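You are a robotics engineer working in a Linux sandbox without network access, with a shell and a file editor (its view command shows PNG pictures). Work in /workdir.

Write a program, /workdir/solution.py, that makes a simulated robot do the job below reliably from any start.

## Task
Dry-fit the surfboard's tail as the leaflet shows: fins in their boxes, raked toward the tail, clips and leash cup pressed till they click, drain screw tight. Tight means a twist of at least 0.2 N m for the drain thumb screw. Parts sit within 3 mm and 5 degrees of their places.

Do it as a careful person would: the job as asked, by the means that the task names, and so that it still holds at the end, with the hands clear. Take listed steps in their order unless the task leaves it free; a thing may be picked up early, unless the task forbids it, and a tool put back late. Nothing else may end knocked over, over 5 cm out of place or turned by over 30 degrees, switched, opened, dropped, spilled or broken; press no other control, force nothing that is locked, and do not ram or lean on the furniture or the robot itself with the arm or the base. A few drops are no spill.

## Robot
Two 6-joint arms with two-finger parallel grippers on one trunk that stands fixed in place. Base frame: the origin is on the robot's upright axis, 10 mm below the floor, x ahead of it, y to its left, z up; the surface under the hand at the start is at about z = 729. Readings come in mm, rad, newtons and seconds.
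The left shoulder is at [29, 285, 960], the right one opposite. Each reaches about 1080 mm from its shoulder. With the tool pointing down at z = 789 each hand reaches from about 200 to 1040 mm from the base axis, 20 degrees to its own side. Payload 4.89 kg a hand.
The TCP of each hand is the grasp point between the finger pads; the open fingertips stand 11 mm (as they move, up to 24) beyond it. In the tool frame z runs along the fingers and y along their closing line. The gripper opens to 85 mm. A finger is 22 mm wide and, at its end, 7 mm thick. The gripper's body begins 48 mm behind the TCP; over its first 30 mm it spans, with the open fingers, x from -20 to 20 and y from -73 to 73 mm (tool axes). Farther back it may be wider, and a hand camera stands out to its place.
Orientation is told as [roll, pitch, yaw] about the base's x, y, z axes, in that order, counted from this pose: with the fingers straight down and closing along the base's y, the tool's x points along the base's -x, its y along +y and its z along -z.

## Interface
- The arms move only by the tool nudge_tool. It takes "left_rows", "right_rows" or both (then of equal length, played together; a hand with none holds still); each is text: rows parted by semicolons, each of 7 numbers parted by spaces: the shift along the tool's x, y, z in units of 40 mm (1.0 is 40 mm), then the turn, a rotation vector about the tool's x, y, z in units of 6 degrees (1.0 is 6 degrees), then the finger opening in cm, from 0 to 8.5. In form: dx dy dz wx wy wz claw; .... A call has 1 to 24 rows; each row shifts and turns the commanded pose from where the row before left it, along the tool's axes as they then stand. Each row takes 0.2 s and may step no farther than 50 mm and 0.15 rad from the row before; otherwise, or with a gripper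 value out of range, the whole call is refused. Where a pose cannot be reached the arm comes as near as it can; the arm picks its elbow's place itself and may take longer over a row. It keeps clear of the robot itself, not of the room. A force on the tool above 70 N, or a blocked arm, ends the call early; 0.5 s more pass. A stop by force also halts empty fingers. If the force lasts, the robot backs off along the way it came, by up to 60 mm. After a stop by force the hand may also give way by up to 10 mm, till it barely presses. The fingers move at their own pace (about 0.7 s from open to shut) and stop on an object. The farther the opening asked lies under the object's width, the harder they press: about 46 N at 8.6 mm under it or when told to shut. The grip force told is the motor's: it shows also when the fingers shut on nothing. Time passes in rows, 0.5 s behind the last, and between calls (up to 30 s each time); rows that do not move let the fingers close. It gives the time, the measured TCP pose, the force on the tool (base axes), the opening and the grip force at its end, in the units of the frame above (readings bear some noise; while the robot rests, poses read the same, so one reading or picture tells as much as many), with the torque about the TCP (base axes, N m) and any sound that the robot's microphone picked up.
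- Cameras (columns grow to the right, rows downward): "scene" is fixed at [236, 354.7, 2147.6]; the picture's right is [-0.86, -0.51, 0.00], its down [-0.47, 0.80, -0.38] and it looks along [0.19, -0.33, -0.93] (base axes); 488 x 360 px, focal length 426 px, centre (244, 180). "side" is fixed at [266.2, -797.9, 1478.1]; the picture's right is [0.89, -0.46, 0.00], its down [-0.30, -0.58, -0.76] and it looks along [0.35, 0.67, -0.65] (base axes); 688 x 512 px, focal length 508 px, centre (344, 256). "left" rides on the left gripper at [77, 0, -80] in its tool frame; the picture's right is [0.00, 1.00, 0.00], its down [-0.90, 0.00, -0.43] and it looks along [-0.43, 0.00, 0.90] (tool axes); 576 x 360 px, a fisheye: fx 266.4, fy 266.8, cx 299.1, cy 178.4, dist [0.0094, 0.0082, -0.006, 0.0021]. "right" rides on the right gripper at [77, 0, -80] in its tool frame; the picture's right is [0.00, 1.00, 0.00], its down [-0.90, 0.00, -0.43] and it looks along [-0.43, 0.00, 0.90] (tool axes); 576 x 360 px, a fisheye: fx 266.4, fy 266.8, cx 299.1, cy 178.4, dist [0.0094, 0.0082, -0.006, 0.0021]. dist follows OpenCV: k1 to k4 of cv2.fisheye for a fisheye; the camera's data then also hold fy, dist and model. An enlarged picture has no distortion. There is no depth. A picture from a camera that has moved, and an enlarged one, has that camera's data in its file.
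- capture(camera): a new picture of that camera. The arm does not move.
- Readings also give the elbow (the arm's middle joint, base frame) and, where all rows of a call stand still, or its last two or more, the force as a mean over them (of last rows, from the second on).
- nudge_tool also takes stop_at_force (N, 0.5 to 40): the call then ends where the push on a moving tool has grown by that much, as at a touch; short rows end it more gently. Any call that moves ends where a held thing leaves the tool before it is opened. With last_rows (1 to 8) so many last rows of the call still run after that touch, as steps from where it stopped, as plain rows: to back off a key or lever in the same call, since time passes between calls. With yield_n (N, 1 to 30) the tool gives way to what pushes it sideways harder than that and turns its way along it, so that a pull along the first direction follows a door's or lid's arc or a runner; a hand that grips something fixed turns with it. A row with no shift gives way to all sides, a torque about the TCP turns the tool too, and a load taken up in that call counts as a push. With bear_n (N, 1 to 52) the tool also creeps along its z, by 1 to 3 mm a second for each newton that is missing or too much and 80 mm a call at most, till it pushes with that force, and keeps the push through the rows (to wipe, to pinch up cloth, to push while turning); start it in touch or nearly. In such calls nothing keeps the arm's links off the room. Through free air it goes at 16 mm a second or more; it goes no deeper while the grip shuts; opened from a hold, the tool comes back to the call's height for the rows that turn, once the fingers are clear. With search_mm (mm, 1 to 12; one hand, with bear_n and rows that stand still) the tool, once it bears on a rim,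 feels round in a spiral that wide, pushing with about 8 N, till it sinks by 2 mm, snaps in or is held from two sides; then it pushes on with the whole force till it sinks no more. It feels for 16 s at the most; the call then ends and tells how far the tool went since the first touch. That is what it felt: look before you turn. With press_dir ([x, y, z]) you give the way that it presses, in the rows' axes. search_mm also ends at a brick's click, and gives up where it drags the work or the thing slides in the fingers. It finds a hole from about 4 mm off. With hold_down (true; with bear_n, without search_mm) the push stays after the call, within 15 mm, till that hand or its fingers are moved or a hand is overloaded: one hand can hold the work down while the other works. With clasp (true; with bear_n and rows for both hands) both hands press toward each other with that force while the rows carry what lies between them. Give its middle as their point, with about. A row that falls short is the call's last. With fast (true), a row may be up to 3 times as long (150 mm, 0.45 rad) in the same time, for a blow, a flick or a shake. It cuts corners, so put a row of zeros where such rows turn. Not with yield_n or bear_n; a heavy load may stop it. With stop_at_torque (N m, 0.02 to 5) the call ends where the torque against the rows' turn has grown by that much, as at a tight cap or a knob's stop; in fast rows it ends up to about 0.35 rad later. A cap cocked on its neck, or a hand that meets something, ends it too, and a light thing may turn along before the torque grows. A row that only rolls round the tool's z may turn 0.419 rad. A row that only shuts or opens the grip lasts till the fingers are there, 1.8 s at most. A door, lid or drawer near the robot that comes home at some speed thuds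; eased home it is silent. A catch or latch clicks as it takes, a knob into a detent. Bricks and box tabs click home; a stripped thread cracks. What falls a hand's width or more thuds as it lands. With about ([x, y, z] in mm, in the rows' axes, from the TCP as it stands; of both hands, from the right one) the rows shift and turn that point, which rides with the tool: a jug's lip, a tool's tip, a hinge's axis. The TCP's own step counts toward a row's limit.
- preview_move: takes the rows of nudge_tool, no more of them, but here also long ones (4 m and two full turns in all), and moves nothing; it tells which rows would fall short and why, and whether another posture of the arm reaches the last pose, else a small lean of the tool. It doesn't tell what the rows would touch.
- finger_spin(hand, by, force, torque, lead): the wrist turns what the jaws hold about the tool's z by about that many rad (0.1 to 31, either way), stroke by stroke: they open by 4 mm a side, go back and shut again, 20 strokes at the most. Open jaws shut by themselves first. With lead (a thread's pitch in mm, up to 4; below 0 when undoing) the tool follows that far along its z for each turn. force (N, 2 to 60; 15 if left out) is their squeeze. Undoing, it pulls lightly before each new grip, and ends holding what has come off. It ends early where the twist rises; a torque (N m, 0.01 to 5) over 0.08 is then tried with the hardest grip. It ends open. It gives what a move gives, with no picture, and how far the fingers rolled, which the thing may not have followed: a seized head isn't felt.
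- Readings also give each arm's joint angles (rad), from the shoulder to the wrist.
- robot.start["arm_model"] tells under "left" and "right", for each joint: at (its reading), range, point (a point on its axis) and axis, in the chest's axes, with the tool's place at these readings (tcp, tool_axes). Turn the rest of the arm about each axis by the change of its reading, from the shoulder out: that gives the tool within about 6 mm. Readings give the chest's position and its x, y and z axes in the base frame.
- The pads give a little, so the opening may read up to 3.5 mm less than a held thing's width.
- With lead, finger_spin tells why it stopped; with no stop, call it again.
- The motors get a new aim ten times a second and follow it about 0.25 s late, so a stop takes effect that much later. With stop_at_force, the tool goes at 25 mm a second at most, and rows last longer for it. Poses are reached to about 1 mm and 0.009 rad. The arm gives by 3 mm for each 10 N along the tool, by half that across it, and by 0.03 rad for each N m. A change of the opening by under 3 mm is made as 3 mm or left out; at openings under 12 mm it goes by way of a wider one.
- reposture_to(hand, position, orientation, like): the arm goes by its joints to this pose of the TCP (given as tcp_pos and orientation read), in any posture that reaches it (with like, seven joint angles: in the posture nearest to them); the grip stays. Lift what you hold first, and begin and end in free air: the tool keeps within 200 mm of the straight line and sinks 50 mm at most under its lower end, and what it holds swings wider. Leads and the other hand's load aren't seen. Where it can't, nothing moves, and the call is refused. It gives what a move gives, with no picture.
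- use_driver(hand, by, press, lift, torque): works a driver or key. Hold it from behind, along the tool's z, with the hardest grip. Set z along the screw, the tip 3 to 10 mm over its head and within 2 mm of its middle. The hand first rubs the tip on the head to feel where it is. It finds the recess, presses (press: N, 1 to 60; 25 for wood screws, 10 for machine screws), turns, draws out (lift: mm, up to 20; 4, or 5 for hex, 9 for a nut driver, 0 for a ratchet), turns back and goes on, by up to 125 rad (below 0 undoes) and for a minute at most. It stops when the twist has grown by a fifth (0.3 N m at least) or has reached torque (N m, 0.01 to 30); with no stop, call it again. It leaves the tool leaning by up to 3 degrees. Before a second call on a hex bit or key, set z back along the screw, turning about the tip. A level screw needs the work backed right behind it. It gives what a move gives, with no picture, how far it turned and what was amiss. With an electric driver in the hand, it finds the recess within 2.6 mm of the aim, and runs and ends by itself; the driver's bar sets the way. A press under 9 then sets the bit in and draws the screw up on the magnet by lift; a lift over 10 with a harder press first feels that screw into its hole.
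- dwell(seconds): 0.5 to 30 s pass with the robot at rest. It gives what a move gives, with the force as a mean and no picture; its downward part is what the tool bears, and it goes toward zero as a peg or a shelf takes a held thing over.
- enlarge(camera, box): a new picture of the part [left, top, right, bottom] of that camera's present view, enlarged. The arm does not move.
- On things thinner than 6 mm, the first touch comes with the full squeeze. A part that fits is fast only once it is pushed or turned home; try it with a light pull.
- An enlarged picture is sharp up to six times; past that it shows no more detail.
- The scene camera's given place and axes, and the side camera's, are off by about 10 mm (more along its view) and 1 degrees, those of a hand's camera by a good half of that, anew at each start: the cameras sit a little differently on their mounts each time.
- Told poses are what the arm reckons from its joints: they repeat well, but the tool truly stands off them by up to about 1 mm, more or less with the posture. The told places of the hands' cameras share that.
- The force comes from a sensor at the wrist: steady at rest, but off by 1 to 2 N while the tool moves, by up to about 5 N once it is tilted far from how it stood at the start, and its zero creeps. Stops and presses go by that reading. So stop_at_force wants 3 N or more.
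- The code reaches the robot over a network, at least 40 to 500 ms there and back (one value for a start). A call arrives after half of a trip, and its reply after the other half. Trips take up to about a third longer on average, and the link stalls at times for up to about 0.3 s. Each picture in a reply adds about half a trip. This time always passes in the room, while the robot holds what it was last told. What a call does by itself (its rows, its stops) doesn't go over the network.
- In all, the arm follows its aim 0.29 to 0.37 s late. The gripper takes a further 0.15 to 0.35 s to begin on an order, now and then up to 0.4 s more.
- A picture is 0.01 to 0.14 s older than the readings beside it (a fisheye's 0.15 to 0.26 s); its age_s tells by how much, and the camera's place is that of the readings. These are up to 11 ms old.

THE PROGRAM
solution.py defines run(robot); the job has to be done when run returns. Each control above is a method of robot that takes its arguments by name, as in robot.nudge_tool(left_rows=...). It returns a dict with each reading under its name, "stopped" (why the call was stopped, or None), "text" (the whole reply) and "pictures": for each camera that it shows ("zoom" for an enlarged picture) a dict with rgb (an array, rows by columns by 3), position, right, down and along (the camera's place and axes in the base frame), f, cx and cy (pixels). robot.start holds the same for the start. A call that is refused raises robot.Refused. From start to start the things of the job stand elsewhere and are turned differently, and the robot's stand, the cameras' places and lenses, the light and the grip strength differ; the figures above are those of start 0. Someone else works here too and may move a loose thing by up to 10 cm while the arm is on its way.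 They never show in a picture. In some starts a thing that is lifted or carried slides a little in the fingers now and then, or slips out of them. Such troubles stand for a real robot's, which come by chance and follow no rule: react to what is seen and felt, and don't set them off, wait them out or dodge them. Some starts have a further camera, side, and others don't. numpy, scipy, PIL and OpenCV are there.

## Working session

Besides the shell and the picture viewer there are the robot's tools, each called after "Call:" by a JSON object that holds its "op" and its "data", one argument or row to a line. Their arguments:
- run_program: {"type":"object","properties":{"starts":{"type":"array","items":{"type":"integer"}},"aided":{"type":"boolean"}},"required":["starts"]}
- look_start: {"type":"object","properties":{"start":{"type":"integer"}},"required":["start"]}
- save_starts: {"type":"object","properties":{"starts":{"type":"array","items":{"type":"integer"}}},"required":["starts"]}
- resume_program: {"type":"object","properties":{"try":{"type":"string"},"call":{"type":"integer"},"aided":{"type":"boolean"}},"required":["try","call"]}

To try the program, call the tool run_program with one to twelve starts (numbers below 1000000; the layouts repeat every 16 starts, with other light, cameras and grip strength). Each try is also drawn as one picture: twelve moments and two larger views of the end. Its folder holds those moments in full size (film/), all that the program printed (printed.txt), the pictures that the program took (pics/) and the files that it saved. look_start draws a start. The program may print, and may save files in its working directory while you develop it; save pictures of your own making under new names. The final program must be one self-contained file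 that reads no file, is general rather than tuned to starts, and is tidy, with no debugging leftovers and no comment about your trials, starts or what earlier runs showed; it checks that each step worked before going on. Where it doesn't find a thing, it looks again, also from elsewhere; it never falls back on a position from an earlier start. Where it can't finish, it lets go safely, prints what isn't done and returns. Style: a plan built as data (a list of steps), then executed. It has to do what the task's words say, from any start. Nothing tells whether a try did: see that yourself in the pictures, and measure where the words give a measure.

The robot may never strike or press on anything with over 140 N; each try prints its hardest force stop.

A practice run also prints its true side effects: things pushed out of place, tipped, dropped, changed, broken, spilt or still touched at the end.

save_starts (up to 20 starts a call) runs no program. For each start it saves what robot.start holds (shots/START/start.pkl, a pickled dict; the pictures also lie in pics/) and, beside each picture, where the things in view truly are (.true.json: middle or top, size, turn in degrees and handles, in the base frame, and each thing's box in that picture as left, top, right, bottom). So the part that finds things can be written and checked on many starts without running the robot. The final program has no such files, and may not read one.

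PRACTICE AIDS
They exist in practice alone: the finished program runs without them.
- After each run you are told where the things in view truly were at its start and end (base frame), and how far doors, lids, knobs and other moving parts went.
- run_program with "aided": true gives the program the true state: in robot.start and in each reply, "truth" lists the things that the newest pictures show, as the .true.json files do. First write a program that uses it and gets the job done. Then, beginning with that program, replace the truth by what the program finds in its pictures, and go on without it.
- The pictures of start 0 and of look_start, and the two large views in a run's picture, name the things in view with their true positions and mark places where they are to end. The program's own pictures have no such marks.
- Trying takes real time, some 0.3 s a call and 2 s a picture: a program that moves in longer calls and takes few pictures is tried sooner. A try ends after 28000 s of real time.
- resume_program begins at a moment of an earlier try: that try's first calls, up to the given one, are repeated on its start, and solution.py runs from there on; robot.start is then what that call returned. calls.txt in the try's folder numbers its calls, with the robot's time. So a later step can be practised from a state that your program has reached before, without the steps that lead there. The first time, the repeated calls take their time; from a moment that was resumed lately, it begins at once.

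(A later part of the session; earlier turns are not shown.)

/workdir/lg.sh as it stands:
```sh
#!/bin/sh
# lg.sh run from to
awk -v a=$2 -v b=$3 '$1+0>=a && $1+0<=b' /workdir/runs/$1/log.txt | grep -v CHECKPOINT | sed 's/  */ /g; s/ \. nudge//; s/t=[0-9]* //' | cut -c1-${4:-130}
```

Call:
{"op": "run_program", "data": {
  "starts": [0,1,2,7,8,13,14,15]
}}

```text
start 0: the program ran to its end; ended at 3431 s after 1390 calls; force stops 0; side effects: tail clip4 on the floor; picture: runs/033_start0/film.png
truly, at the start (base frame, mm): long fin box middle [717.0, -176.0, 742.0], turned -99.0 degrees; keel fin middle [767.0, -476.0, 829.0], turned 71.0 degrees; short fin box middle [582.0, -120.0, 742.0], turned -104.0 degrees; small side fin middle [563.0, -405.0, 799.0], turned 71.0 degrees; short fin box middle [836.0, -208.0, 742.0], turned -103.0 degrees; small side fin middle [614.0, -423.0, 799.0], turned 71.0 degrees; medium fin box middle [777.0, -218.0, 742.0], turned -95.0 degrees; large side fin middle [665.0, -442.0, 809.0], turned 71.0 degrees; medium fin box middle [652.0, -201.0, 742.0], turned -106.0 degrees; large side fin middle [716.0, -460.0, 809.0], turned 71.0 degrees; drain collar middle [534.0, -110.0, 742.0], turned -125.0 degrees; lock clip middle [412.0, -450.0, 752.0], turned -99.0 degrees; lock clip middle [421.0, -399.0, 752.0], turned -99.0 degrees; lock clip middle [429.0, -347.0, 752.0], turned -99.0 degrees; lock clip middle [437.0, -296.0, 752.0], turned -99.0 degrees; lock clip middle [445.0, -244.0, 752.0], turned -99.0 degrees
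truly, at the end (base frame, mm): long fin box middle [728.0, 116.0, 804.0], turned -101.0 degrees; keel fin middle [722.0, 88.0, 888.0], turned 79.0 degrees; short fin box middle [613.0, 123.0, 804.0], turned -101.0 degrees; small side fin middle [607.0, 94.0, 858.0], turned 79.0 degrees; short fin box middle [837.0, 79.0, 804.0], turned -101.0 degrees; small side fin middle [831.0, 50.0, 858.0], turned 78.0 degrees; medium fin box middle [925.0, 226.0, 804.0], turned 79.0 degrees; large side fin middle [582.0, 263.0, 868.0], turned 79.0 degrees; medium fin box middle [588.0, 293.0, 804.0], turned -101.0 degrees; large side fin middle [919.0, 196.0, 868.0], turned 79.0 degrees; drain collar middle [764.0, 301.0, 804.0], turned -152.0 degrees; lock clip middle [622.0, 170.0, 819.0], turned 79.0 degrees; lock clip middle [936.0, 283.0, 819.0], turned -101.0 degrees; lock clip middle [696.0, -157.0, 743.0], turned -22.0 degrees; lock clip middle [599.0, 350.0, 819.0], turned -101.0 degrees; lock clip middle [508.0, -136.0, 18.0], turned 139.0 degrees
246 8 the cup is not where it was
300 8 the cup is not where it was
350 8 the cup is not where it was
649 15 the left arm was held up: stopped in row 18 (left hand): the
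750 15 the clip is not where it was
795 16 the clip is not where it was
906 16 the clip is not where it was
1088 18 no good hold on the clip was found
1148 18 no good hold on the clip was found
1208 18 no good hold on the clip was found
1268 18 no good hold on the clip was found
1328 18 no good hold on the clip was found
1388 18 no good hold on the clip was found
FAILED ('fit', 'clip', 'rear right', 'click')

start 1: the program ran to its end; ended at 1434 s after 705 calls; force stops 0; side effects: none; picture: runs/033_start1/film.png
truly, at the start (base frame, mm): long fin box middle [738.0, -63.0, 722.0], turned -93.0 degrees; keel fin middle [871.0, -329.0, 804.0], turned 104.0 degrees; short fin box middle [614.0, -121.0, 722.0], turned -94.0 degrees; small side fin middle [673.0, -378.0, 776.0], turned 104.0 degrees; short fin box middle [849.0, -85.0, 722.0], turned -86.0 degrees; small side fin middle [722.0, -366.0, 776.0], turned 104.0 degrees; medium fin box middle [791.0, -50.0, 722.0], turned -91.0 degrees; large side fin middle [772.0, -355.0, 786.0], turned 104.0 degrees; medium fin box middle [681.0, -20.0, 722.0], turned -98.0 degrees; large side fin middle [821.0, -343.0, 786.0], turned 104.0 degrees; drain collar middle [599.0, 6.0, 722.0], turned -61.0 degrees; lock clip middle [487.0, -374.0, 732.0], turned -98.0 degrees; lock clip middle [493.0, -326.0, 732.0], turned -98.0 degrees; lock clip middle [499.0, -277.0, 732.0], turned -98.0 degrees; lock clip middle [506.0, -228.0, 732.0], turned -98.0 degrees; lock clip middle [512.0, -180.0, 732.0], turned -98.0 degrees
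truly, at the end (base frame, mm): long fin box middle [689.0, 234.0, 781.0], turned -91.0 degrees; keel fin middle [689.0, 207.0, 860.0], turned 89.0 degrees; short fin box middle [580.0, 221.0, 781.0], turned -91.0 degrees; small side fin middle [579.0, 193.0, 832.0], turned 89.0 degrees; short fin box middle [796.0, 217.0, 781.0], turned -91.0 degrees; small side fin middle [796.0, 190.0, 832.0], turned 89.0 degrees; medium fin box middle [853.0, 368.0, 781.0], turned -91.0 degrees; large side fin middle [529.0, 345.0, 842.0], turned 89.0 degrees; medium fin box middle [529.0, 374.0, 781.0], turned -91.0 degrees; large side fin middle [852.0, 340.0, 842.0], turned 89.0 degrees; drain collar middle [691.0, 410.0, 781.0], turned 7.0 degrees; lock clip middle [690.0, 303.0, 795.0], turned -91.0 degrees; lock clip middle [797.0, 262.0, 795.0], turned 89.0 degrees; lock clip middle [581.0, 265.0, 795.0], turned -91.0 degrees; lock clip middle [853.0, 423.0, 795.0], turned -91.0 degrees; lock clip middle [530.0, 428.0, 795.0], turned -91.0 degrees
361 10 the keel does not go into its seat
DONE

start 2: the program ran to its end; ended at 2012 s after 801 calls; force stops 0; side effects: none; picture: runs/033_start2/film.png
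truly, at the start (base frame, mm): long fin box middle [860.0, -38.0, 739.0], turned -90.0 degrees; keel fin middle [1000.0, -284.0, 820.0], turned 89.0 degrees; short fin box middle [716.0, 65.0, 739.0], turned -99.0 degrees; small side fin middle [799.0, -281.0, 792.0], turned 89.0 degrees; short fin box middle [980.0, 18.0, 739.0], turned -93.0 degrees; small side fin middle [849.0, -282.0, 792.0], turned 89.0 degrees; medium fin box middle [913.0, -15.0, 739.0], turned -88.0 degrees; large side fin middle [899.0, -284.0, 801.0], turned 89.0 degrees; medium fin box middle [804.0, -45.0, 739.0], turned -80.0 degrees; large side fin middle [949.0, -285.0, 801.0], turned 89.0 degrees; drain collar middle [592.0, 108.0, 739.0], turned -93.0 degrees; lock clip middle [639.0, -346.0, 749.0], turned -97.0 degrees; lock clip middle [645.0, -299.0, 749.0], turned -97.0 degrees; lock clip middle [651.0, -251.0, 749.0], turned -97.0 degrees; lock clip middle [658.0, -203.0, 749.0], turned -97.0 degrees; lock clip middle [664.0, -156.0, 749.0], turned -97.0 degrees
truly, at the end (base frame, mm): long fin box middle [784.0, 313.0, 797.0], turned -85.0 degrees; keel fin middle [1000.0, -284.0, 820.0], turned 89.0 degrees; short fin box middle [680.0, 290.0, 797.0], turned -85.0 degrees; small side fin middle [799.0, -281.0, 792.0], turned 89.0 degrees; short fin box middle [981.0, 17.0, 739.0], turned -94.0 degrees; small side fin middle [849.0, -282.0, 792.0], turned 89.0 degrees; medium fin box middle [779.0, -74.0, 793.0], turned 180.0 degrees; large side fin middle [899.0, -284.0, 801.0], turned 89.0 degrees; medium fin box middle [615.0, 434.0, 797.0], turned -85.0 degrees; large side fin middle [949.0, -285.0, 801.0], turned 89.0 degrees; drain collar middle [592.0, 108.0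, 739.0], turned -93.0 degrees; lock clip middle [639.0, -346.0, 749.0], turned -97.0 degrees; lock clip middle [645.0, -299.0, 749.0], turned -97.0 degrees; lock clip middle [651.0, -251.0, 749.0], turned -97.0 degrees; lock clip middle [658.0, -203.0, 749.0], turned -97.0 degrees; lock clip middle [664.0, -156.0, 749.0], turned -97.0 degrees
146 5 the left arm was held up: stopped in row 10 (left hand): the
275 5 no good hold on the medium box was found
407 5 no good hold on the medium box was found
538 5 no good hold on the medium box was found
669 5 no good hold on the medium box was found
799 5 no good hold on the medium box was found
FAILED ('fit', 'medium box', 'front right', 'press')

start 7: the program ran to its end; ended at 1535 s after 709 calls; force stops 0; side effects: none; picture: runs/033_start7/film.png
truly, at the start (base frame, mm): long fin box middle [720.0, -152.0, 729.0], turned -105.0 degrees; keel fin middle [871.0, -497.0, 818.0], turned 64.0 degrees; short fin box middle [589.0, -145.0, 729.0], turned -98.0 degrees; small side fin middle [671.0, -400.0, 787.0], turned 64.0 degrees; short fin box middle [838.0, -230.0, 729.0], turned -99.0 degrees; small side fin middle [721.0, -425.0, 787.0], turned 64.0 degrees; medium fin box middle [787.0, -189.0, 729.0], turned -97.0 degrees; large side fin middle [770.0, -450.0, 798.0], turned 64.0 degrees; medium fin box middle [654.0, -159.0, 729.0], turned -99.0 degrees; large side fin middle [820.0, -474.0, 798.0], turned 64.0 degrees; drain collar middle [540.0, 14.0, 729.0], turned -61.0 degrees; lock clip middle [446.0, -408.0, 739.0], turned -99.0 degrees; lock clip middle [454.0, -356.0, 739.0], turned -99.0 degrees; lock clip middle [462.0, -303.0, 739.0], turned -99.0 degrees; lock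 clip middle [471.0, -250.0, 739.0], turned -99.0 degrees; lock clip middle [479.0, -197.0, 739.0], turned -99.0 degrees
truly, at the end (base frame, mm): long fin box middle [724.0, 164.0, 793.0], turned -99.0 degrees; keel fin middle [720.0, 135.0, 879.0], turned 81.0 degrees; short fin box middle [606.0, 166.0, 793.0], turned -99.0 degrees; small side fin middle [601.0, 137.0, 848.0], turned 81.0 degrees; short fin box middle [838.0, 131.0, 793.0], turned -99.0 degrees; small side fin middle [833.0, 102.0, 848.0], turned 81.0 degrees; medium fin box middle [921.0, 286.0, 793.0], turned 82.0 degrees; large side fin middle [567.0, 308.0, 859.0], turned 81.0 degrees; medium fin box middle [572.0, 339.0, 793.0], turned -99.0 degrees; large side fin middle [917.0, 255.0, 859.0], turned 82.0 degrees; drain collar middle [753.0, 355.0, 793.0], turned -145.0 degrees; lock clip middle [736.0, 240.0, 808.0], turned -99.0 degrees; lock clip middle [845.0, 180.0, 808.0], turned 81.0 degrees; lock clip middle [613.0, 215.0, 808.0], turned -99.0 degrees; lock clip middle [930.0, 345.0, 808.0], turned -99.0 degrees; lock clip middle [581.0, 398.0, 808.0], turned -99.0 degrees
DONE

start 8: the program ran to its end; ended at 1263 s after 559 calls; force stops 0; side effects: none; picture: runs/033_start8/film.png
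truly, at the start (base frame, mm): long fin box middle [723.0, -65.0, 722.0], turned -87.0 degrees; keel fin middle [783.0, -405.0, 803.0], turned 66.0 degrees; short fin box middle [543.0, -22.0, 722.0], turned -98.0 degrees; small side fin middle [599.0, -324.0, 775.0], turned 66.0 degrees; short fin box middle [857.0, -94.0, 722.0], turned -88.0 degrees; small side fin middle [645.0, -345.0, 775.0], turned 66.0 degrees; medium fin box middle [793.0, -111.0, 722.0], turned -84.0 degrees; large side fin middle [690.0, -366.0, 784.0], turned 66.0 degrees; medium fin box middle [661.0, -57.0, 722.0], turned -84.0 degrees; large side fin middle [736.0, -387.0, 784.0], turned 66.0 degrees; drain collar middle [446.0, 140.0, 722.0], turned -82.0 degrees; lock clip middle [501.0, -372.0, 731.0], turned -90.0 degrees; lock clip middle [501.0, -324.0, 731.0], turned -90.0 degrees; lock clip middle [501.0, -276.0, 731.0], turned -90.0 degrees; lock clip middle [501.0, -227.0, 731.0], turned -90.0 degrees; lock clip middle [500.0, -179.0, 731.0], turned -90.0 degrees
truly, at the end (base frame, mm): long fin box middle [688.0, 227.0, 780.0], turned -92.0 degrees; keel fin middle [684.0, 200.0, 858.0], turned 88.0 degrees; short fin box middle [581.0, 215.0, 780.0], turned -92.0 degrees; small side fin middle [581.0, 187.0, 830.0], turned 88.0 degrees; short fin box middle [793.0, 209.0, 780.0], turned -92.0 degrees; small side fin middle [792.0, 182.0, 830.0], turned 88.0 degrees; medium fin box middle [851.0, 358.0, 780.0], turned -92.0 degrees; large side fin middle [532.0, 339.0, 839.0], turned 88.0 degrees; medium fin box middle [532.0, 367.0, 780.0], turned -92.0 degrees; large side fin middle [850.0, 329.0, 839.0], turned 88.0 degrees; drain collar middle [692.0, 401.0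, 780.0], turned -90.0 degrees; lock clip middle [690.0, 295.0, 793.0], turned -92.0 degrees; lock clip middle [795.0, 253.0, 793.0], turned 88.0 degrees; lock clip middle [582.0, 260.0, 793.0], turned -92.0 degrees; lock clip middle [853.0, 411.0, 793.0], turned -92.0 degrees; lock clip middle [534.0, 421.0, 793.0], turned -93.0 degrees
DONE

start 13: the program ran to its end; ended at 1612 s after 656 calls; force stops 0; side effects: none; picture: runs/033_start13/film.png
truly, at the start (base frame, mm): long fin box middle [720.0, -236.0, 741.0], turned -96.0 degrees; keel fin middle [749.0, -545.0, 825.0], turned 57.0 degrees; short fin box middle [593.0, -199.0, 741.0], turned -101.0 degrees; small side fin middle [575.0, -430.0, 796.0], turned 57.0 degrees; short fin box middle [831.0, -274.0, 741.0], turned -101.0 degrees; small side fin middle [619.0, -459.0, 796.0], turned 57.0 degrees; medium fin box middle [780.0, -244.0, 741.0], turned -100.0 degrees; large side fin middle [661.0, -489.0, 806.0], turned 57.0 degrees; medium fin box middle [637.0, -244.0, 741.0], turned -103.0 degrees; large side fin middle [705.0, -518.0, 806.0], turned 57.0 degrees; drain collar middle [553.0, -50.0, 741.0], turned -133.0 degrees; lock clip middle [462.0, -499.0, 751.0], turned -101.0 degrees; lock clip middle [472.0, -450.0, 751.0], turned -101.0 degrees; lock clip middle [482.0, -401.0, 751.0], turned -101.0 degrees; lock clip middle [492.0, -352.0, 751.0], turned -101.0 degrees; lock clip middle [502.0, -303.0, 751.0], turned -101.0 degrees
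truly, at the end (base frame, mm): long fin box middle [741.0, 95.0, 801.0], turned -102.0 degrees; keel fin middle [735.0, 68.0, 882.0], turned 78.0 degrees; short fin box middle [630.0, 103.0, 801.0], turned -102.0 degrees; small side fin middle [624.0, 75.0, 853.0], turned 78.0 degrees; short fin box middle [845.0, 57.0, 801.0], turned -102.0 degrees; small side fin middle [840.0, 29.0, 853.0], turned 78.0 degrees; medium fin box middle [931.0, 198.0, 801.0], turned 79.0 degrees; large side fin middle [602.0, 237.0, 863.0], turned 78.0 degrees; medium fin box middle [608.0, 266.0, 801.0], turned -102.0 degrees; large side fin middle [926.0, 169.0, 863.0], turned 79.0 degrees; drain collar middle [778.0, 271.0, 801.0], turned -179.0 degrees; lock clip middle [755.0, 164.0, 815.0], turned -102.0 degrees; lock clip middle [855.0, 102.0, 815.0], turned 78.0 degrees; lock clip middle [639.0, 148.0, 815.0], turned 78.0 degrees; lock clip middle [943.0, 253.0, 815.0], turned -102.0 degrees; lock clip middle [619.0, 321.0, 815.0], turned -101.0 degrees
584 17 the clip has shifted in the fingers
DONE

start 14: the program ran to its end; ended at 178 s after 54 calls; force stops 0; side effects: none; picture: runs/033_start14/film.png
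truly, at the start (base frame, mm): long fin box middle [697.0, 139.0, 731.0], turned -76.0 degrees; keel fin middle [894.0, -117.0, 813.0], turned 95.0 degrees; short fin box middle [596.0, 74.0, 731.0], turned -77.0 degrees; small side fin middle [689.0, -135.0, 784.0], turned 95.0 degrees; short fin box middle [824.0, 124.0, 731.0], turned -81.0 degrees; small side fin middle [740.0, -131.0, 784.0], turned 95.0 degrees; medium fin box middle [764.0, 151.0, 731.0], turned -81.0 degrees; large side fin middle [792.0, -128.0, 794.0], turned 95.0 degrees; medium fin box middle [643.0, 95.0, 731.0], turned -73.0 degrees; large side fin middle [843.0, -123.0, 794.0], turned 95.0 degrees; drain collar middle [462.0, 172.0, 731.0], turned -93.0 degrees; lock clip middle [518.0, -195.0, 740.0], turned -92.0 degrees; lock clip middle [520.0, -146.0, 740.0], turned -92.0 degrees; lock clip middle [522.0, -96.0, 740.0], turned -92.0 degrees; lock clip middle [524.0, -47.0, 740.0], turned -92.0 degrees; lock clip middle [526.0, 2.0, 740.0], turned -92.0 degrees
truly, at the end (base frame, mm): long fin box middle [697.0, 139.0, 731.0], turned -76.0 degrees; keel fin middle [894.0, -117.0, 813.0], turned 95.0 degrees; short fin box middle [622.0, 70.0, 731.0], turned -71.0 degrees; small side fin middle [689.0, -135.0, 784.0], turned 95.0 degrees; short fin box middle [824.0, 124.0, 731.0], turned -81.0 degrees; small side fin middle [740.0, -131.0, 784.0], turned 95.0 degrees; medium fin box middle [764.0, 151.0, 731.0], turned -81.0 degrees; large side fin middle [792.0, -128.0, 794.0], turned 95.0 degrees; medium fin box middle [645.0, 95.0, 731.0], turned -72.0 degrees; large side fin middle [843.0, -123.0, 794.0], turned 95.0 degrees; drain collar middle [462.0, 172.0, 731.0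], turned -93.0 degrees; lock clip middle [518.0, -195.0, 740.0], turned -92.0 degrees; lock clip middle [520.0, -146.0, 740.0], turned -92.0 degrees; lock clip middle [522.0, -96.0, 740.0], turned -92.0 degrees; lock clip middle [524.0, -47.0, 740.0], turned -92.0 degrees; lock clip middle [526.0, 2.0, 740.0], turned -92.0 degrees
43 2 the left arm was held up: stopped in row 4 (left hand): the 
52 2 the short box cannot be taken where it lies
52 2 the short box cannot be taken where it lies
52 2 the short box cannot be taken where it lies
52 2 the short box cannot be taken where it lies
52 2 the short box cannot be taken where it lies
FAILED ('fit', 'short box', 'rear left', 'press')

start 15: the program ran to its end; ended at 1601 s after 937 calls; force stops 0; side effects: none; picture: runs/033_start15/film.png
truly, at the start (base frame, mm): long fin box middle [827.0, -16.0, 736.0], turned -91.0 degrees; keel fin middle [849.0, -339.0, 814.0], turned 96.0 degrees; short fin box middle [657.0, -19.0, 736.0], turned -112.0 degrees; small side fin middle [655.0, -361.0, 787.0], turned 96.0 degrees; short fin box middle [934.0, -16.0, 736.0], turned -97.0 degrees; small side fin middle [704.0, -356.0, 787.0], turned 96.0 degrees; medium fin box middle [871.0, -97.0, 736.0], turned -99.0 degrees; large side fin middle [752.0, -352.0, 796.0], turned 96.0 degrees; medium fin box middle [756.0, -64.0, 736.0], turned -96.0 degrees; large side fin middle [801.0, -346.0, 796.0], turned 96.0 degrees; drain collar middle [632.0, 191.0, 736.0], turned -127.0 degrees; lock clip middle [527.0, -350.0, 745.0], turned -100.0 degrees; lock clip middle [535.0, -304.0, 745.0], turned -100.0 degrees; lock clip middle [543.0, -258.0, 745.0], turned -100.0 degrees; lock clip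 middle [551.0, -212.0, 745.0], turned -100.0 degrees; lock clip middle [560.0, -165.0, 745.0], turned -100.0 degrees
truly, at the end (base frame, mm): long fin box middle [819.0, 263.0, 792.0], turned -98.0 degrees; keel fin middle [816.0, 237.0, 867.0], turned 82.0 degrees; short fin box middle [715.0, 262.0, 792.0], turned -98.0 degrees; small side fin middle [655.0, -361.0, 787.0], turned 96.0 degrees; short fin box middle [919.0, 235.0, 792.0], turned -98.0 degrees; small side fin middle [704.0, -356.0, 787.0], turned 96.0 degrees; medium fin box middle [990.0, 372.0, 792.0], turned 82.0 degrees; large side fin middle [752.0, -352.0, 796.0], turned 96.0 degrees; medium fin box middle [684.0, 413.0, 792.0], turned -98.0 degrees; large side fin middle [737.0, -74.0, 727.0], turned 132.0 degrees; drain collar middle [842.0, 429.0, 792.0], turned 166.0 degrees; lock clip middle [527.0, -350.0, 745.0], turned -100.0 degrees; lock clip middle [535.0, -304.0, 745.0], turned -100.0 degrees; lock clip middle [543.0, -258.0, 745.0], turned -100.0 degrees; lock clip middle [551.0, -212.0, 745.0], turned -100.0 degrees; lock clip middle [560.0, -165.0, 745.0], turned -100.0 degrees
418 11 the large fin does not go into its seat
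516 11 the large fin does not go into its seat
616 11 the large fin does not go into its seat
715 11 the large fin does not go into its seat
826 11 the large fin does not go into its seat
929 11 the large fin does not go into its seat
FAILED ('fit', 'large fin', 'front right', 'inspect')
```

```bash
cd /workdir && sh lg.sh 033_start2 132 200 150 | grep -v 'genexpr'
```

```text
132 l [784.8 313.1 858.5] F [-0.2 0.1 0.1] w 19.2 
133 l [784.8 313.2 858.5] F [-0.3 0.2 0.2] w 19.2 
134 l stop=4 [784.3 313.1 833.2] F [-0.4 0.6 1.2] w 19.2 TOUCH 
134 PROUD 0.3
135 l [784.5 313.2 833.1] F [-1.9 1. 9.1] w 19.2 
136 l [784.5 313.2 833.1] F [-2.4 1.2 11.4] w 19.2 
137 l [784.5 313.2 833.1] F [-2.9 1. 13.1] w 19.2 
137 PROUD 0.2
138 l [784.9 312.3 856.5] F [ 0.2 -0.4 -0.3] w 19.2 
139 l [784.4 313.8 862.6] F [-0.3 -0.6 0.6] w 19.2 
139 STEP 5 ('fit', 'medium box', 'front right', 'press')
139 > pick left medium box [913.38 -14.41 727.57 | -0 2 1602] [8.23 -0.00 38.43 | -3094 0 547] 36.92581755320404
140 l [912. -6. 826.1] F [-0.8 -0.4 -0.1] w 37.2 
141 fit look_at 0.94 [-0.21 -0.48 0.39 | -2 -0 1]
142 l [911.9 -6.8 787.1] F [-0.9 0.8 -0.2] w 37.2 
143 l stop=6 [912.2 -6.6 766.6] F [-0.5 -0.3 -0.2] w 37.2 
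144 l [912.2 -6.6 766.7] F [-0.5 0. 0. ] w 28.8 
145 l [911.8 -6.7 781.2] F [-0.4 -0.3 -1. ] w 28.8 
145 > insert front right
146 l [899.5 176.8 863.3] F [-1.5 0.1 -1.1] w 0.0 the held thing left the tool 
146 SETBACK the left arm was held up: stopped in row 10 (left hand): the held thing left the tool; the commanded pose is now the measured one
147 l [899.4 177.2 863.2] F [-0.7 -0.1 -0.1] w 0.0 
148 l [899.4 177.2 863.2] F [-0.6 -0.4 -0.3] w 8.1 
148 STEP 5 ('fit', 'medium box', 'front right', 'press')
148 > seek medium box [899.88 168.91 824.79 | -3 0 1620]
149 l [ 872.3 192. 1002.5] F [ 0.1 0.1 -0.2] w 85.2 
151 l [929.7 146.6 907.2] F [-0.2 -0.3 -0.1] w 85.2 
153 l [927.2 110. 911.9] F [-0.3 0.1 -0.9] w 85.2 
154 SEEK medium box 0.90 [953.80 102.23 750.88 | 2737 1539 1] ['0.95', '0.95', '0.19']
154 > pick right medium box [953.80 102.23 750.88 | 2737 1539 1] [-2.69 -0.00 -6.31 | -0 780 0] 36.92581755320404
155 l [ 400. 681. 1119.6] F [-0.3 -0.4 0.4] w 85.2 
156 l [ 400.5 680.9 1119.4] F [-0.3 -0.6 0.5] w 85.2 
157 r [850.1 -45.1 873.2] F [-1. 1.4 0. ] w 37.2 
158 r [952.4 100.2 817.6] F [-1.1 1.5 0.3] w 37.2 
159 fit look_at 0.84 [-1.02 -1.77 0.81 | 2 -1 3]
160 r [950.9 99. 778.4] F [-1.8 1.2 0.8] w 37.2 
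161 r stop=6 [951.3 98.9 758.9] F [-1.4 1.3 0.5] w 37.2 
162 r [951.3 98.8 758.9] F [-1.3 1.2 0.3] w 28.8 
163 r [951.2 98.8 773.2] F [-1.2 1.6 0. ] w 28.8 
163 > set_down right
164 r [773. -96. 821.2] F [-1.4 0.7 1. ] w 28.8 
165 r [ 764.7 -105.1 821.3] F [-1.3 1.1 0.5] w 28.8 
166 r stop=4 [ 764.7 -104.8 796. ] F [-1.4 0.6 1.8] w 28.8 TOUCH 
167 r [ 764.7 -104.8 796. ] F [-1.7 0.6 1.3] w 37.5 
168 r [ 739.8 -105. 820.7] F [-1.5 0.9 0.4] w 37.5 
168 > seek medium box [771.02 -104.78 793.33 | 2 1568 4]
169 r [ 807.2 -115.8 1001.5] F [ 0.7 -0.6 0.1] w 85.2 
171 r [ 827.9 -146.4 955.9] F [ 0.7 -0.5 -0.1] w 85.2 
173 r [ 749.3 -105.1 962.5] F [ 0.2 -0.3 0.1] w 85.2 
174 SEEK medium box 0.96 [773.73 -104.20 793.42 | -1 1570 2] ['1.00', '1.00', '0.42', '0.42']
174 > pick left medium box [773.73 -104.20 793.42 | -1 1570 2] [-73.97 -0.00 11.57 | 0 1571 0] 36.92581755320404
175 r [ 400.8 -680.2 1123.1] F [ 0.5 -0.3 -0.5] w 85.2 
176 r [ 401.1 -680.4 1119.9] F [ 0.4 -0.2 -0.3] w 85.2 
177 l [750. -40.1 945.2] F [-0.3 0. -0.2] w 37.2 
178 l [ 785.2 -104.6 927.3] F [-0.3 0.6 0.1] w 37.2 
179 fit look_at 0.99 [-0.12 0.71 -0.04 | 0 1 -1]
180 l [ 785.2 -104. 887.6] F [0.3 0.7 0.2] w 37.2 
181 l stop=6 [ 785.6 -104. 867.3] F [ 0.1 -0.6 0.4] w 37.2 
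182 l [ 785.6 -104.1 867.3] F [ 0.3 -0.3 0.5] w 28.8 
183 l [ 785.8 -103.9 882.3] F [-0.3 0.5 -0.5] w 28.8 
183 > set_down left
184 l [780.4 -74.5 892.4] F [ 0.6 0.3 -0.4] w 28.8 
185 l stop=4 [780. -74.3 867.4] F [ 0. -0.1 0.3] w 28.8 TOUCH 
186 l [780.3 -74.5 867.4] F [0.2 0.2 0.3] w 36.9 
187 l [780.3 -74.6 902.5] F [ 0.7 0.4 -0.4] w 36.9 
187 > seek medium box [768.58 -74.40 793.41 | 2 1569 -5]
188 l [ 414.1 646. 1110.5] F [ 0.7 0.2 -0.5] w 36.9 
189 l [ 400.2 679.7 1119.9] F [0.5 0.3 0.1] w 36.9 
190 r [795. -94.1 998.3] F [ 0.9 -0.6 0. ] w 85.2 
191 r [ 793. -92.6 1001.9] F [ 0.9 -0.4 0. ] w 85.2 
193 r [744.3 -76. 962.4] F [-0.2 0.2 0. ] w 85.2 
195 r [ 823.9 -119.4 955.1] F [ 1.1 0. -0.4] w 85.2 
196 SEEK medium box 0.97 [768.57 -74.54 792.66 | -4 1571 4] ['0.99', '0.48', '0.00', '0.00']
196 > pick left medium box [768.57 -74.54 792.66 | -4 1571 4] [-73.97 -0.00 11.57 | 0 1571 0] 36.92581755320404
197 r [ 398.2 -678.7 1120.1] F [ 0.5 -0.5 -0.4] w 85.2 
198 r [ 400.5 -679.2 1120.2] F [ 0.5 -0.1 -0.3] w 85.2 
199 l [768.4 -38.8 932.9] F [ 0.3 0. -0.5] w 36.9 
200 l [779.3 -74.9 927. ] F [ 0.7 0.1 -0.1] w 36.9 
```

```bash
cd /workdir && sh lg.sh 033_start0 240 1100 150 | grep -E '>|SETBACK|SEEK|STEP|GAUGE|HAND|SUNK|thud|heard|left the' | grep -v genexpr | cut -c1-150 | awk '$1<380 || $1>620'
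```

```text
244 STEP 8 ('fit', 'cup', 'leash', 'click')
244 > pick left cup [513.74 -2.48 728.41 | -0 -1 1044] [-8.23 0.00 40.36 | 3094 -0 547] 37.25013389192686
246 SETBACK the cup is not where it was
246 STEP 8 ('fit', 'cup', 'leash', 'click')
246 > survey [513.73 -2.49 740.95]
296 > pick left cup [514.14 -2.53 728.39 | -1 -1 1045] [-8.23 0.00 40.36 | 3094 -0 547] 37.25013389192686
300 SETBACK the cup is not where it was
300 STEP 8 ('fit', 'cup', 'leash', 'click')
300 > survey [514.12 -2.52 740.93]
346 > pick left cup [514.10 -2.57 728.45 | 0 -1 1043] [-8.23 0.00 40.36 | 3094 -0 547] 37.25013389192686
350 SETBACK the cup is not where it was
350 STEP 8 ('fit', 'cup', 'leash', 'click')
350 > survey [514.09 -2.58 740.98]
626 GAUGE 0.89 [-0.69 1.97 0.23 | -10 -10 11]
626 > insert rear left
630 HAND 0.93 [0.21 -0.04 -0.13 | -1 0 0]
636 SUNK 14.2 of 14.6
641 STEP 15 ('fit', 'clip', 'front left', 'click')
641 > pick left clip [445.54 -244.35 738.67 | 1 -2 1409] [0.00 0.00 39.38 | 3142 -0 0] 24.714362223958208
648 > insert front left
649 l [552.1 168.3 992.3] F [-0.1 -0.7 -0.7] w 0.0 the held thing left the tool {'heard': 'thud, thud'}
649 SETBACK the left arm was held up: stopped in row 18 (left hand): the held thing left the tool; the commanded pose is now the measured one
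650 l [552.1 168.2 992.3] F [-0.1 -0.9 -1. ] w 0.0 {'heard': 'thud'}
651 STEP 15 ('fit', 'clip', 'front left', 'click')
651 > seek clip [552.02 168.21 952.92 | 2 1 1384]
657 SEEK clip 0.27 [494.83 178.28 890.49 | 2313 1970 -636] ['0.48', '0.28', '0.27', '0.24', '0.19']
661 SEEK clip 0.20 [458.68 89.89 865.64 | -2477 -503 -1809] ['0.27', '0.25', '0.25', '0.02']
667 SEEK clip 0.29 [464.81 82.47 929.51 | 2128 1813 -751] ['0.51', '0.47', '0.36', '0.33', '0.31', '0.30', '0.26', '0.17', '0.10']
671 SEEK clip 0.40 [440.68 126.74 745.59 | 2334 1885 315] ['0.42', '0.37', '0.28']
677 SEEK clip 0.26 [494.93 334.59 864.90 | 521 436 1316] ['0.55', '0.48', '0.45', '0.38', '0.31']
681 SEEK clip 0.26 [479.04 264.66 880.70 | 1835 1691 251] ['0.40', '0.40', '0.39', '0.37', '0.15', '0.11']
689 SEEK clip 0.21 [779.27 266.34 815.96 | 1072 -1301 -1386] ['0.29']
696 SEEK clip 0.35 [361.77 -56.80 852.57 | -68 -529 2901] ['0.60', '0.59', '0.51', '0.50']
700 SEEK clip 0.35 [438.81 -263.10 870.00 | 242 -541 1418] ['0.58', '0.41', '0.40', '0.39', '0.27', '0.15', '0.13', '0.11']
711 SEEK clip 0.23 [909.03 -179.62 832.56 | 2723 -1263 86] ['0.33']
717 SEEK clip 0.32 [459.99 -179.00 763.76 | 99 32 1425] ['0.42', '0.34', '0.30', '0.26', '0.22']
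721 SEEK clip 0.50 [439.46 -176.01 724.84 | -30 -43 1403] ['0.40', '0.39', '0.39', '0.39', '0.34', '0.29', '0.08']
728 SEEK clip 0.42 [768.82 214.85 816.33 | 1390 -1706 -1067] ['0.28', '0.26']
737 SEEK clip 0.33 [425.59 -328.91 839.04 | 238 277 1395] ['0.51', '0.21', '0.19', '0.14']
741 SEEK clip 0.64 [438.68 -401.72 754.38 | 1005 -1178 -1410] ['0.47']
747 SEEK clip 0.93 [443.45 -300.44 782.32 | -2302 -1917 64] ['0.64', '0.14']
747 > pick right clip [443.45 -300.44 782.32 | -2302 -1917 64] [-15.30 -2.31 2.62 | -142 779 -58] 26.75905370258218
750 SETBACK the clip is not where it was
750 STEP 15 ('fit', 'clip', 'front left', 'click')
750 > seek clip [443.45 -300.44 782.32 | -2302 -1917 64]
757 SEEK clip 0.34 [381.21 -243.89 760.53 | 95 157 1361] ['0.59', '0.54', '0.52', '0.50', '0.50', '0.49', '0.41', '0.25', '0.13']
761 SEEK clip 0.87 [437.41 -295.91 739.35 | 0 -0 1408] ['0.54', '0.45', '0.34', '0.32', '0.30']
761 > pick left clip [437.41 -295.91 739.35 | 0 -0 1408] [0.00 0.00 39.38 | 3142 -0 0] 24.714362223958208
770 > insert front left
773 HAND 1.00 [-0.46 0.04 -0.11 | 2 21 -1]
782 SUNK 9.2 of 10.4
790 l [598.9 349.9 855.1] F [-2.4 -3. 15.8] w 0.0 {'heard': 'snap'}
792 STEP 16 ('fit', 'clip', 'front right', 'click')
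792 > pick left clip [384.03 -219.40 738.46 | 0 -1 1364] [0.00 0.00 39.38 | 3142 -0 0] 24.714362223958208
795 SETBACK the clip is not where it was
795 STEP 16 ('fit', 'clip', 'front right', 'click')
795 > survey [ 384.02 -219.41 751.15]
843 > seek clip [384.03 -219.40 738.46 | 0 -1 1364]
851 SEEK clip 0.46 [429.36 -347.76 753.19 | -76 -80 1410] ['0.48']
855 SEEK clip 0.31 [407.55 -433.25 808.80 | -1859 2108 106] ['0.42', '0.34', '0.31', '0.29', '0.25', '0.22', '0.19', '0.15', '0.05', '0.01']
861 SEEK clip 0.36 [361.90 -57.85 852.88 | -55 -542 2899] ['0.60', '0.57', '0.48', '0.46']
865 SEEK clip 0.25 [422.20 -119.38 890.79 | 482 -431 1279] ['0.55', '0.36', '0.36', '0.26', '0.23']
871 SEEK clip 0.36 [414.50 -434.39 776.38 | 597 448 -1623] ['0.60', '0.39', '0.27', '0.24', '0.23', '0.22', '0.16']
875 SEEK clip 0.65 [438.58 -401.62 754.83 | 1021 -1196 -1398] ['0.47']
882 SEEK clip 0.47 [518.82 -176.21 850.20 | 1801 -1623 490] ['0.40', '0.39', '0.39', '0.39', '0.39', '0.33', '0.30', '0.29', '0.28', '0.20', '0.05']
886 SEEK clip 0.33 [538.46 -201.46 892.12 | -1167 -1409 -1788] ['0.34', '0.30', '0.27', '0.26', '0.14']
892 SEEK clip 0.92 [434.72 -352.09 782.15 | -2291 -1813 -89] ['0.49', '0.24', '0.16']
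892 > pick right clip [434.72 -352.09 782.15 | -2291 -1813 -89] [-15.30 -2.31 2.62 | -142 779 -58] 26.75905370258218
899 > set_down right
904 > pick right clip [684.44 -152.46 749.39 | 308 1544 -306] [-20.26 -0.00 32.26 | 0 2351 0] 24.71436222395821
906 SETBACK the clip is not where it was
906 STEP 16 ('fit', 'clip', 'front right', 'click')
906 > survey [ 696.17 -157.31 749.45]
951 > seek clip [684.44 -152.46 749.39 | 308 1544 -306]
958 SEEK clip 0.85 [728.19 -165.34 745.94 | -2089 261 2093] ['0.76', '0.37', '0.33', '0.14', '0.03']
958 > pick right clip [728.19 -165.34 745.94 | -2089 261 2093] [-20.26 -0.00 32.26 | -2899 0 -1210] 24.714362223958204
964 > set_down right
968 > pick left clip [420.83 -399.30 738.57 | -0 -1 1415] [0.00 0.00 39.38 | 3142 -0 0] 24.714362223958208
978 > insert front right
981 HAND 1.00 [-0.26 -0.01 -0.43 | 1 -1 0]
987 SUNK 10.7 of 10.4
994 l [935.5 283.3 854.9] F [-2.4 -0.4 11.4] w 0.0 {'heard': 'snap'}
996 STEP 17 ('fit', 'clip', 'rear left', 'click')
996 > pick left clip [413.29 -450.33 739.05 | 9 6 1409] [8.23 -0.00 40.67 | -0 -2792 -0] 24.71436222395821
1003 > insert rear left
1006 HAND 1.00 [0.55 0.13 0.64 | 3 20 0]
1016 SUNK 10.4 of 10.4
1024 l [622.1 172.5 857.3] F [-4.7 2.1 15.5] w 0.0 {'heard': 'snap'}
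1026 STEP 18 ('fit', 'clip', 'rear right', 'click')
1026 > pick right clip [696.38 -156.26 728.90 | -3 -1 2745] [0.00 0.00 39.67 | 3142 -0 0] 24.714362223958208
1034 > set_down right
1038 > pick right clip [696.94 -156.65 728.63 | 1 5 2750] [0.00 0.00 39.67 | 3142 -0 0] 24.714362223958208
1044 > set_down right
1048 > pick right clip [696.28 -156.32 729.13 | -1 -7 2749] [0.00 0.00 39.67 | 3142 -0 0] 24.714362223958208
1054 > set_down right
1058 > pick right clip [696.29 -156.80 728.73 | 7 1 2749] [0.00 0.00 39.67 | 3142 -0 0] 24.714362223958208
1064 > set_down right
1068 > pick right clip [696.61 -157.20 728.53 | -7 -1 2749] [0.00 0.00 39.67 | 3142 -0 0] 24.714362223958208
1074 > set_down right
1078 > pick right clip [696.53 -156.67 728.63 | 3 -1 2751] [0.00 0.00 39.67 | 3142 -0 0] 24.714362223958208
1084 > set_down right
1088 SETBACK no good hold on the clip was found
1088 STEP 18 ('fit', 'clip', 'rear right', 'click')
1088 > pick right clip [696.23 -156.47 728.33 | 3 -1 2751] [0.00 0.00 39.67 | 3142 -0 0] 24.714362223958208
1094 > set_down right
1098 > pick right clip [697.23 -156.47 728.73 | 3 -1 2751] [0.00 0.00 39.67 | 3142 -0 0] 24.714362223958208
```

View /workdir/runs/033_start0/film.png

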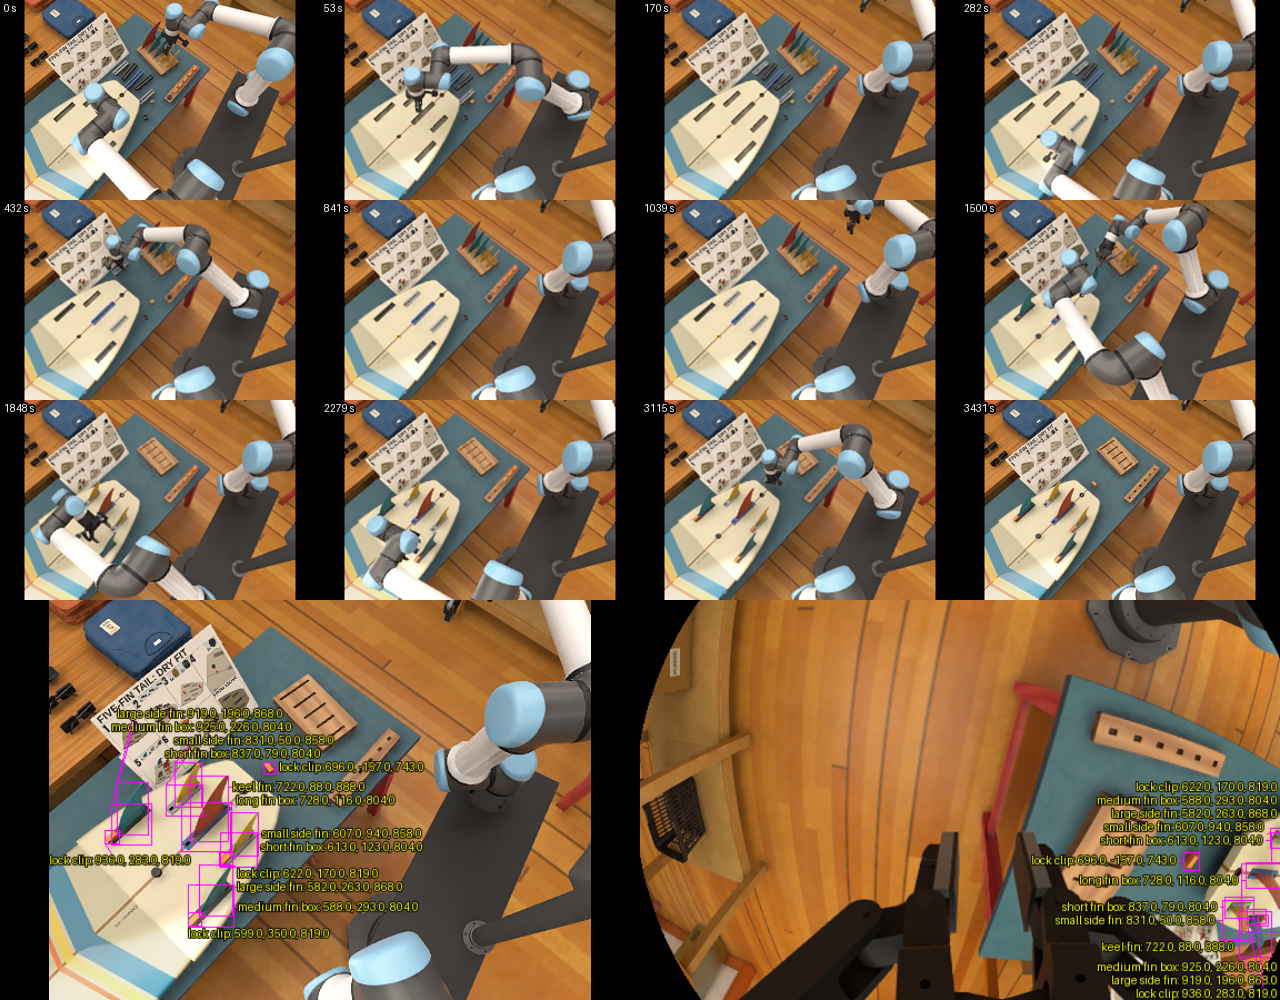

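```bash
cd /workdir && sh lg.sh 033_start0 244 250 150; sh lg.sh 033_start0 395 410 150 | grep -v genexpr; sh lg.sh 033_start0 640 650 150; python3 show.py 033_start0 246 300 350 747 906 033_start13 584 033_start14 52 48
```

```text
244 l [764.3 301.5 870.8] F [ 0.2 0.2 -0.1] w 12.9 
244 STEP 8 ('fit', 'cup', 'leash', 'click')
244 > pick left cup [513.74 -2.48 728.41 | -0 -1 1044] [-8.23 0.00 40.36 | 3094 -0 547] 37.25013389192686
245 l [510.3 -10.3 828.1] F [0.2 0.6 0.2] w 37.6 
246 fit look_at 0.52 [-0.04 -0.37 -0.12 | -1 -1 17]
246 SETBACK the cup is not where it was
246 STEP 8 ('fit', 'cup', 'leash', 'click')
246 > survey [513.73 -2.49 740.95]
247 l [ 401.3 681. 1119.2] F [ 0.7 -0.3 -0.7] w 37.6 
248 l [ 399.7 679.7 1120.1] F [ 0.6 -0.2 -0.3] w 37.6 
249 r [562. -1.3 998.4] F [ 0.4 -0.4 -0.3] w 85.1 
396 l [ 400.1 680. 1120.2] F [ 0.2 0.3 -1. ] w 84.7 
397 r [ 821.2 -456.7 998.5] F [-0.1 -0.2 -0.5] w 85.1 
399 r [ 405.4 -618. 998.2] F [-0.1 0.2 -1.3] w 85.1 
401 r [ 589.7 -655.3 998.5] F [-0.3 0.2 -1.1] w 85.1 
403 r [ 773.1 -692.3 999.1] F [-0.2 0.1 -1.1] w 85.1 
404 > pick left cup [514.06 -2.73 728.40 | 0 -1 1043] [-8.23 0.00 40.36 | 3094 -0 547] 37.25013389192686
405 r [ 399.3 -679.8 1120.3] F [ 0.1 0.1 -0.6] w 85.1 
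406 l [512.3 -9.4 830.1] F [-0.6 0.5 -1.1] w 37.2 
407 l [510.1 -9.6 829.2] F [-0.5 0.8 -1.2] w 37.2 
408 fit look_at 0.92 [-0.32 0.85 0.42 | -0 0 34]
409 l [510.1 -9. 789.4] F [-0.1 0.3 -0.8] w 37.2 
410 l stop=6 [510. -8.9 768.9] F [-0.1 1.1 -0.8] w 37.2 
640 l [525. 109.9 972.4] F [-1.3 0.7 -0.4] w 85.1 
641 fit inspect 0.74 [0.74 -0.03 0.01 | 4 -1 -1]
641 STEP 15 ('fit', 'clip', 'front left', 'click')
641 > pick left clip [445.54 -244.35 738.67 | 1 -2 1409] [0.00 0.00 39.38 | 3142 -0 0] 24.714362223958208
642 l [ 446.1 -245.8 839.6] F [-0.5 0. -1.1] w 24.7 
643 l [ 445.4 -244.8 838.6] F [-1.1 -0.4 -0.6] w 24.7 
644 fit look_at 0.97 [-1.12 0.54 -0.77 | 0 -0 5]
645 l [ 444. -244.2 797.5] F [-0.4 -0.1 -0.7] w 24.7 
646 l stop=6 [ 444. -244. 777.1] F [-0.4 -0.4 -0.3] w 24.7 
647 l [ 444.1 -244. 777.1] F [-0.6 -0.5 -0.3] w 16.7 
648 l [ 444.2 -244. 792.1] F [-0.6 -0.5 -1.1] w 16.7 
648 > insert front left
649 l [552.1 168.3 992.3] F [-0.1 -0.7 -0.7] w 0.0 the held thing left the tool {'heard': 'thud, thud'}
649 SETBACK the left arm was held up: stopped in row 18 (left hand): the held thing left the tool; the commanded pose is now the measured one
650 l [552.1 168.2 992.3] F [-0.1 -0.9 -1. ] w 0.0 {'heard': 'thud'}Traceback (most recent call last):
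  File "/workdir/show.py", line 34, in <module>
    else: ims.append(picture(run,int(a)))
                     ~~~~~~~^^^^^^^^^^^^
  File "/workdir/show.py", line 15, in picture
    im=loadpic(Z[c])['rgb'].copy(); txt=f'{run} {c}'
               ~^^^
KeyError: 48
```

View /workdir/v/m.png

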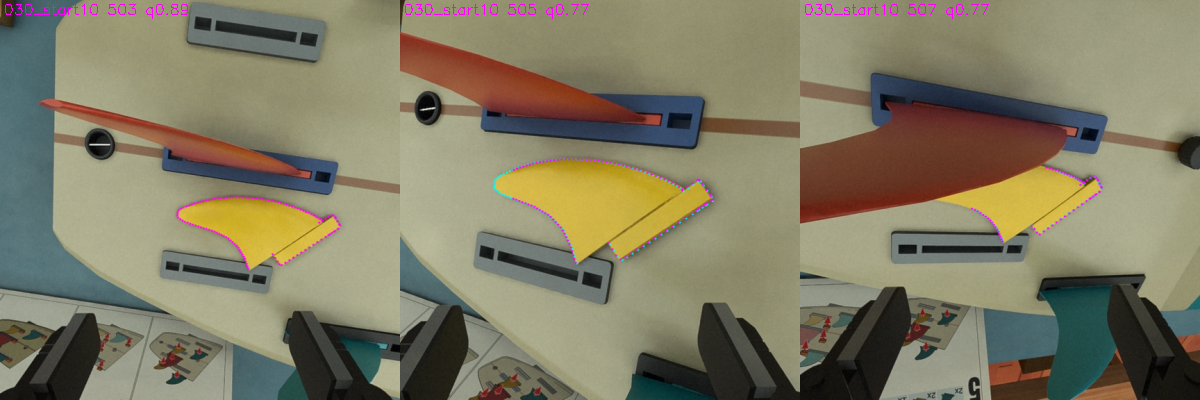

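```bash
cd /workdir && sh lg.sh 033_start14 35 53 150 | head -30; sh lg.sh 033_start13 575 595 150 | grep -v genexpr; python3 show.py 033_start0 246 408 747 906 033_start13 584 033_start14 47 50 52 || python3 show.py 033_start0 246 408 747 906 033_start13 584 033_start14 52
```

```text
35 STOCK 0.983317445505455 [] ['clip 0.99 526 3', 'clip 0.99 524 -47', 'short box 0.99 596 74', 'clip 0.98 522 -96', 'long box 0.98 696 139', 'clip 0.
35 STEP 2 ('fit', 'short box', 'rear left', 'press')
35 > pick left short box [596.07 74.35 718.99 | -9 -13 1791] [0.00 0.00 37.60 | 3142 -0 0] 37.499523365163654
36 r [ 400.2 -680.5 1120.9] F [0.1 0.3 0.4] w 85.3 
37 l [595.5 74.6 816.6] F [-0.3 -0.2 -0.2] w 38.0 
38 fit look_at 0.89 [-0.30 0.24 -0.45 | -2 1 -0]
39 l [595.4 74.5 776.1] F [-0.5 -0.2 0.1] w 38.0 
40 l stop=6 [595.9 75. 756. ] F [-0.4 -0.3 0.3] w 38.0 
41 l [595.9 75. 756.1] F [-0.2 -0.5 0.7] w 29.6 
42 l [595.8 75.2 770.9] F [ 0. -0.1 -1.1] w 29.6 
42 > insert rear left
43 l [591.5 101.3 851.5] F [ 0.2 -0.6 -0.4] w 0.0 the held thing left the tool 
43 SETBACK the left arm was held up: stopped in row 4 (left hand): the held thing left the tool; the commanded pose is now the measured one
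44 l [591.6 101.7 851.4] F [ 0.2 -0.3 0.2] w 0.0 
45 l [591.6 101.7 851.5] F [ 0.5 -0.5 0.1] w 8.0 
45 STEP 2 ('fit', 'short box', 'rear left', 'press')
45 > seek short box [592.02 101.87 813.80 | -7 -12 1793]
46 l [640.5 101.5 991.5] F [-0.2 -0.5 -0.4] w 85.3 
48 l [729.1 101.5 854.4] F [-0.5 -1.2 -0.3] w 85.3 
50 l [592.7 45.1 893.8] F [1. 0. 0.7] w 85.3 
51 l [593. 44.1 892.4] F [0.8 0.5 0.1] w 85.3 
52 SEEK short box 1.03 [622.26 70.82 718.48 | -11 -15 1895] ['0.99', '0.98', '0.98', '0.56', '0.56']
52 SETBACK the short box cannot be taken where it lies
52 STEP 2 ('fit', 'short box', 'rear left', 'press')
52 SETBACK the short box cannot be taken where it lies
52 STEP 2 ('fit', 'short box', 'rear left', 'press')
52 SETBACK the short box cannot be taken where it lies
52 STEP 2 ('fit', 'short box', 'rear left', 'press')
52 SETBACK the short box cannot be taken where it lies
52 STEP 2 ('fit', 'short box', 'rear left', 'press')
575 l [ 611.2 -200.7 1019.1] F [ 0.2 1.8 -0.8] w 24.0 
576 l [ 481.8 -393.7 837.7] F [ 0.8 1.3 -0.2] w 24.0 
577 fit look_at 0.96 [1.24 1.83 -0.66 | -0 0 1]
578 l [ 483.5 -391.4 797.5] F [-0.2 0.9 0. ] w 24.0 
579 l stop=6 [ 483.3 -391.4 777. ] F [-0.1 1.5 -0.3] w 24.0 
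580 l [ 483.3 -391.4 777. ] F [-0.1 1.5 -0.2] w 16.1 
581 l [ 483.5 -391.5 792.3] F [ 0.3 0.9 -1.1] w 16.1 
581 > insert rear left
582 l [594.2 -76.6 972.6] F [ 0. 0.5 -0.5] w 16.1 
583 l [667.5 133.3 903.2] F [ 0.1 0.6 -1.1] w 16.1 
584 fit look_in_hand 0.44 [0.57 -0.14 0.36 | -1 2 -1]
584 HAND 0.44 [0.57 -0.14 0.36 | -1 2 -1]
584 SETBACK the clip has shifted in the fingers
585 l [667.6 133.3 903.2] F [-0.1 0.7 -1. ] w 16.1 
585 STEP 17 ('fit', 'clip', 'rear left', 'click')
586 l [ 639.4 -149.3 837.6] F [-0.6 0.7 -0.2] w 16.1 
587 l [ 640.6 -150.1 838.8] F [-0.5 0.9 -0.6] w 16.1 
588 r [ 544.2 -232.1 951.3] F [-0.9 -1. 1.8] w 84.8 
589 GAUGE 0.92 [1.80 0.44 -0.07 | -1 -52 -1]
589 > insert rear left
590 r [ 399.5 -679.9 1119.4] F [ 0.3 0.3 -0.3] w 84.8 
591 l [666.9 129.8 901.4] F [-0.4 1. -1.3] w 16.1 
592 fit look_in_hand 0.97 [-0.62 -0.21 -0.00 | -0 23 -1]
592 HAND 0.97 [-0.62 -0.21 -0.00 | -0 23 -1]
594 l [638.2 137.7 870. ] F [-0.1 0.3 -0.8] w 16.1 
595 l [637.6 138.2 854.8] F [-0.5 1.3 -0.9] w 16.1 Traceback (most recent call last):
  File "/workdir/show.py", line 34, in <module>
    else: ims.append(picture(run,int(a)))
                     ~~~~~~~^^^^^^^^^^^^
  File "/workdir/show.py", line 15, in picture
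    im=loadpic(Z[c])['rgb'].copy(); txt=f'{run} {c}'
               ~^^^
KeyError: 50
```

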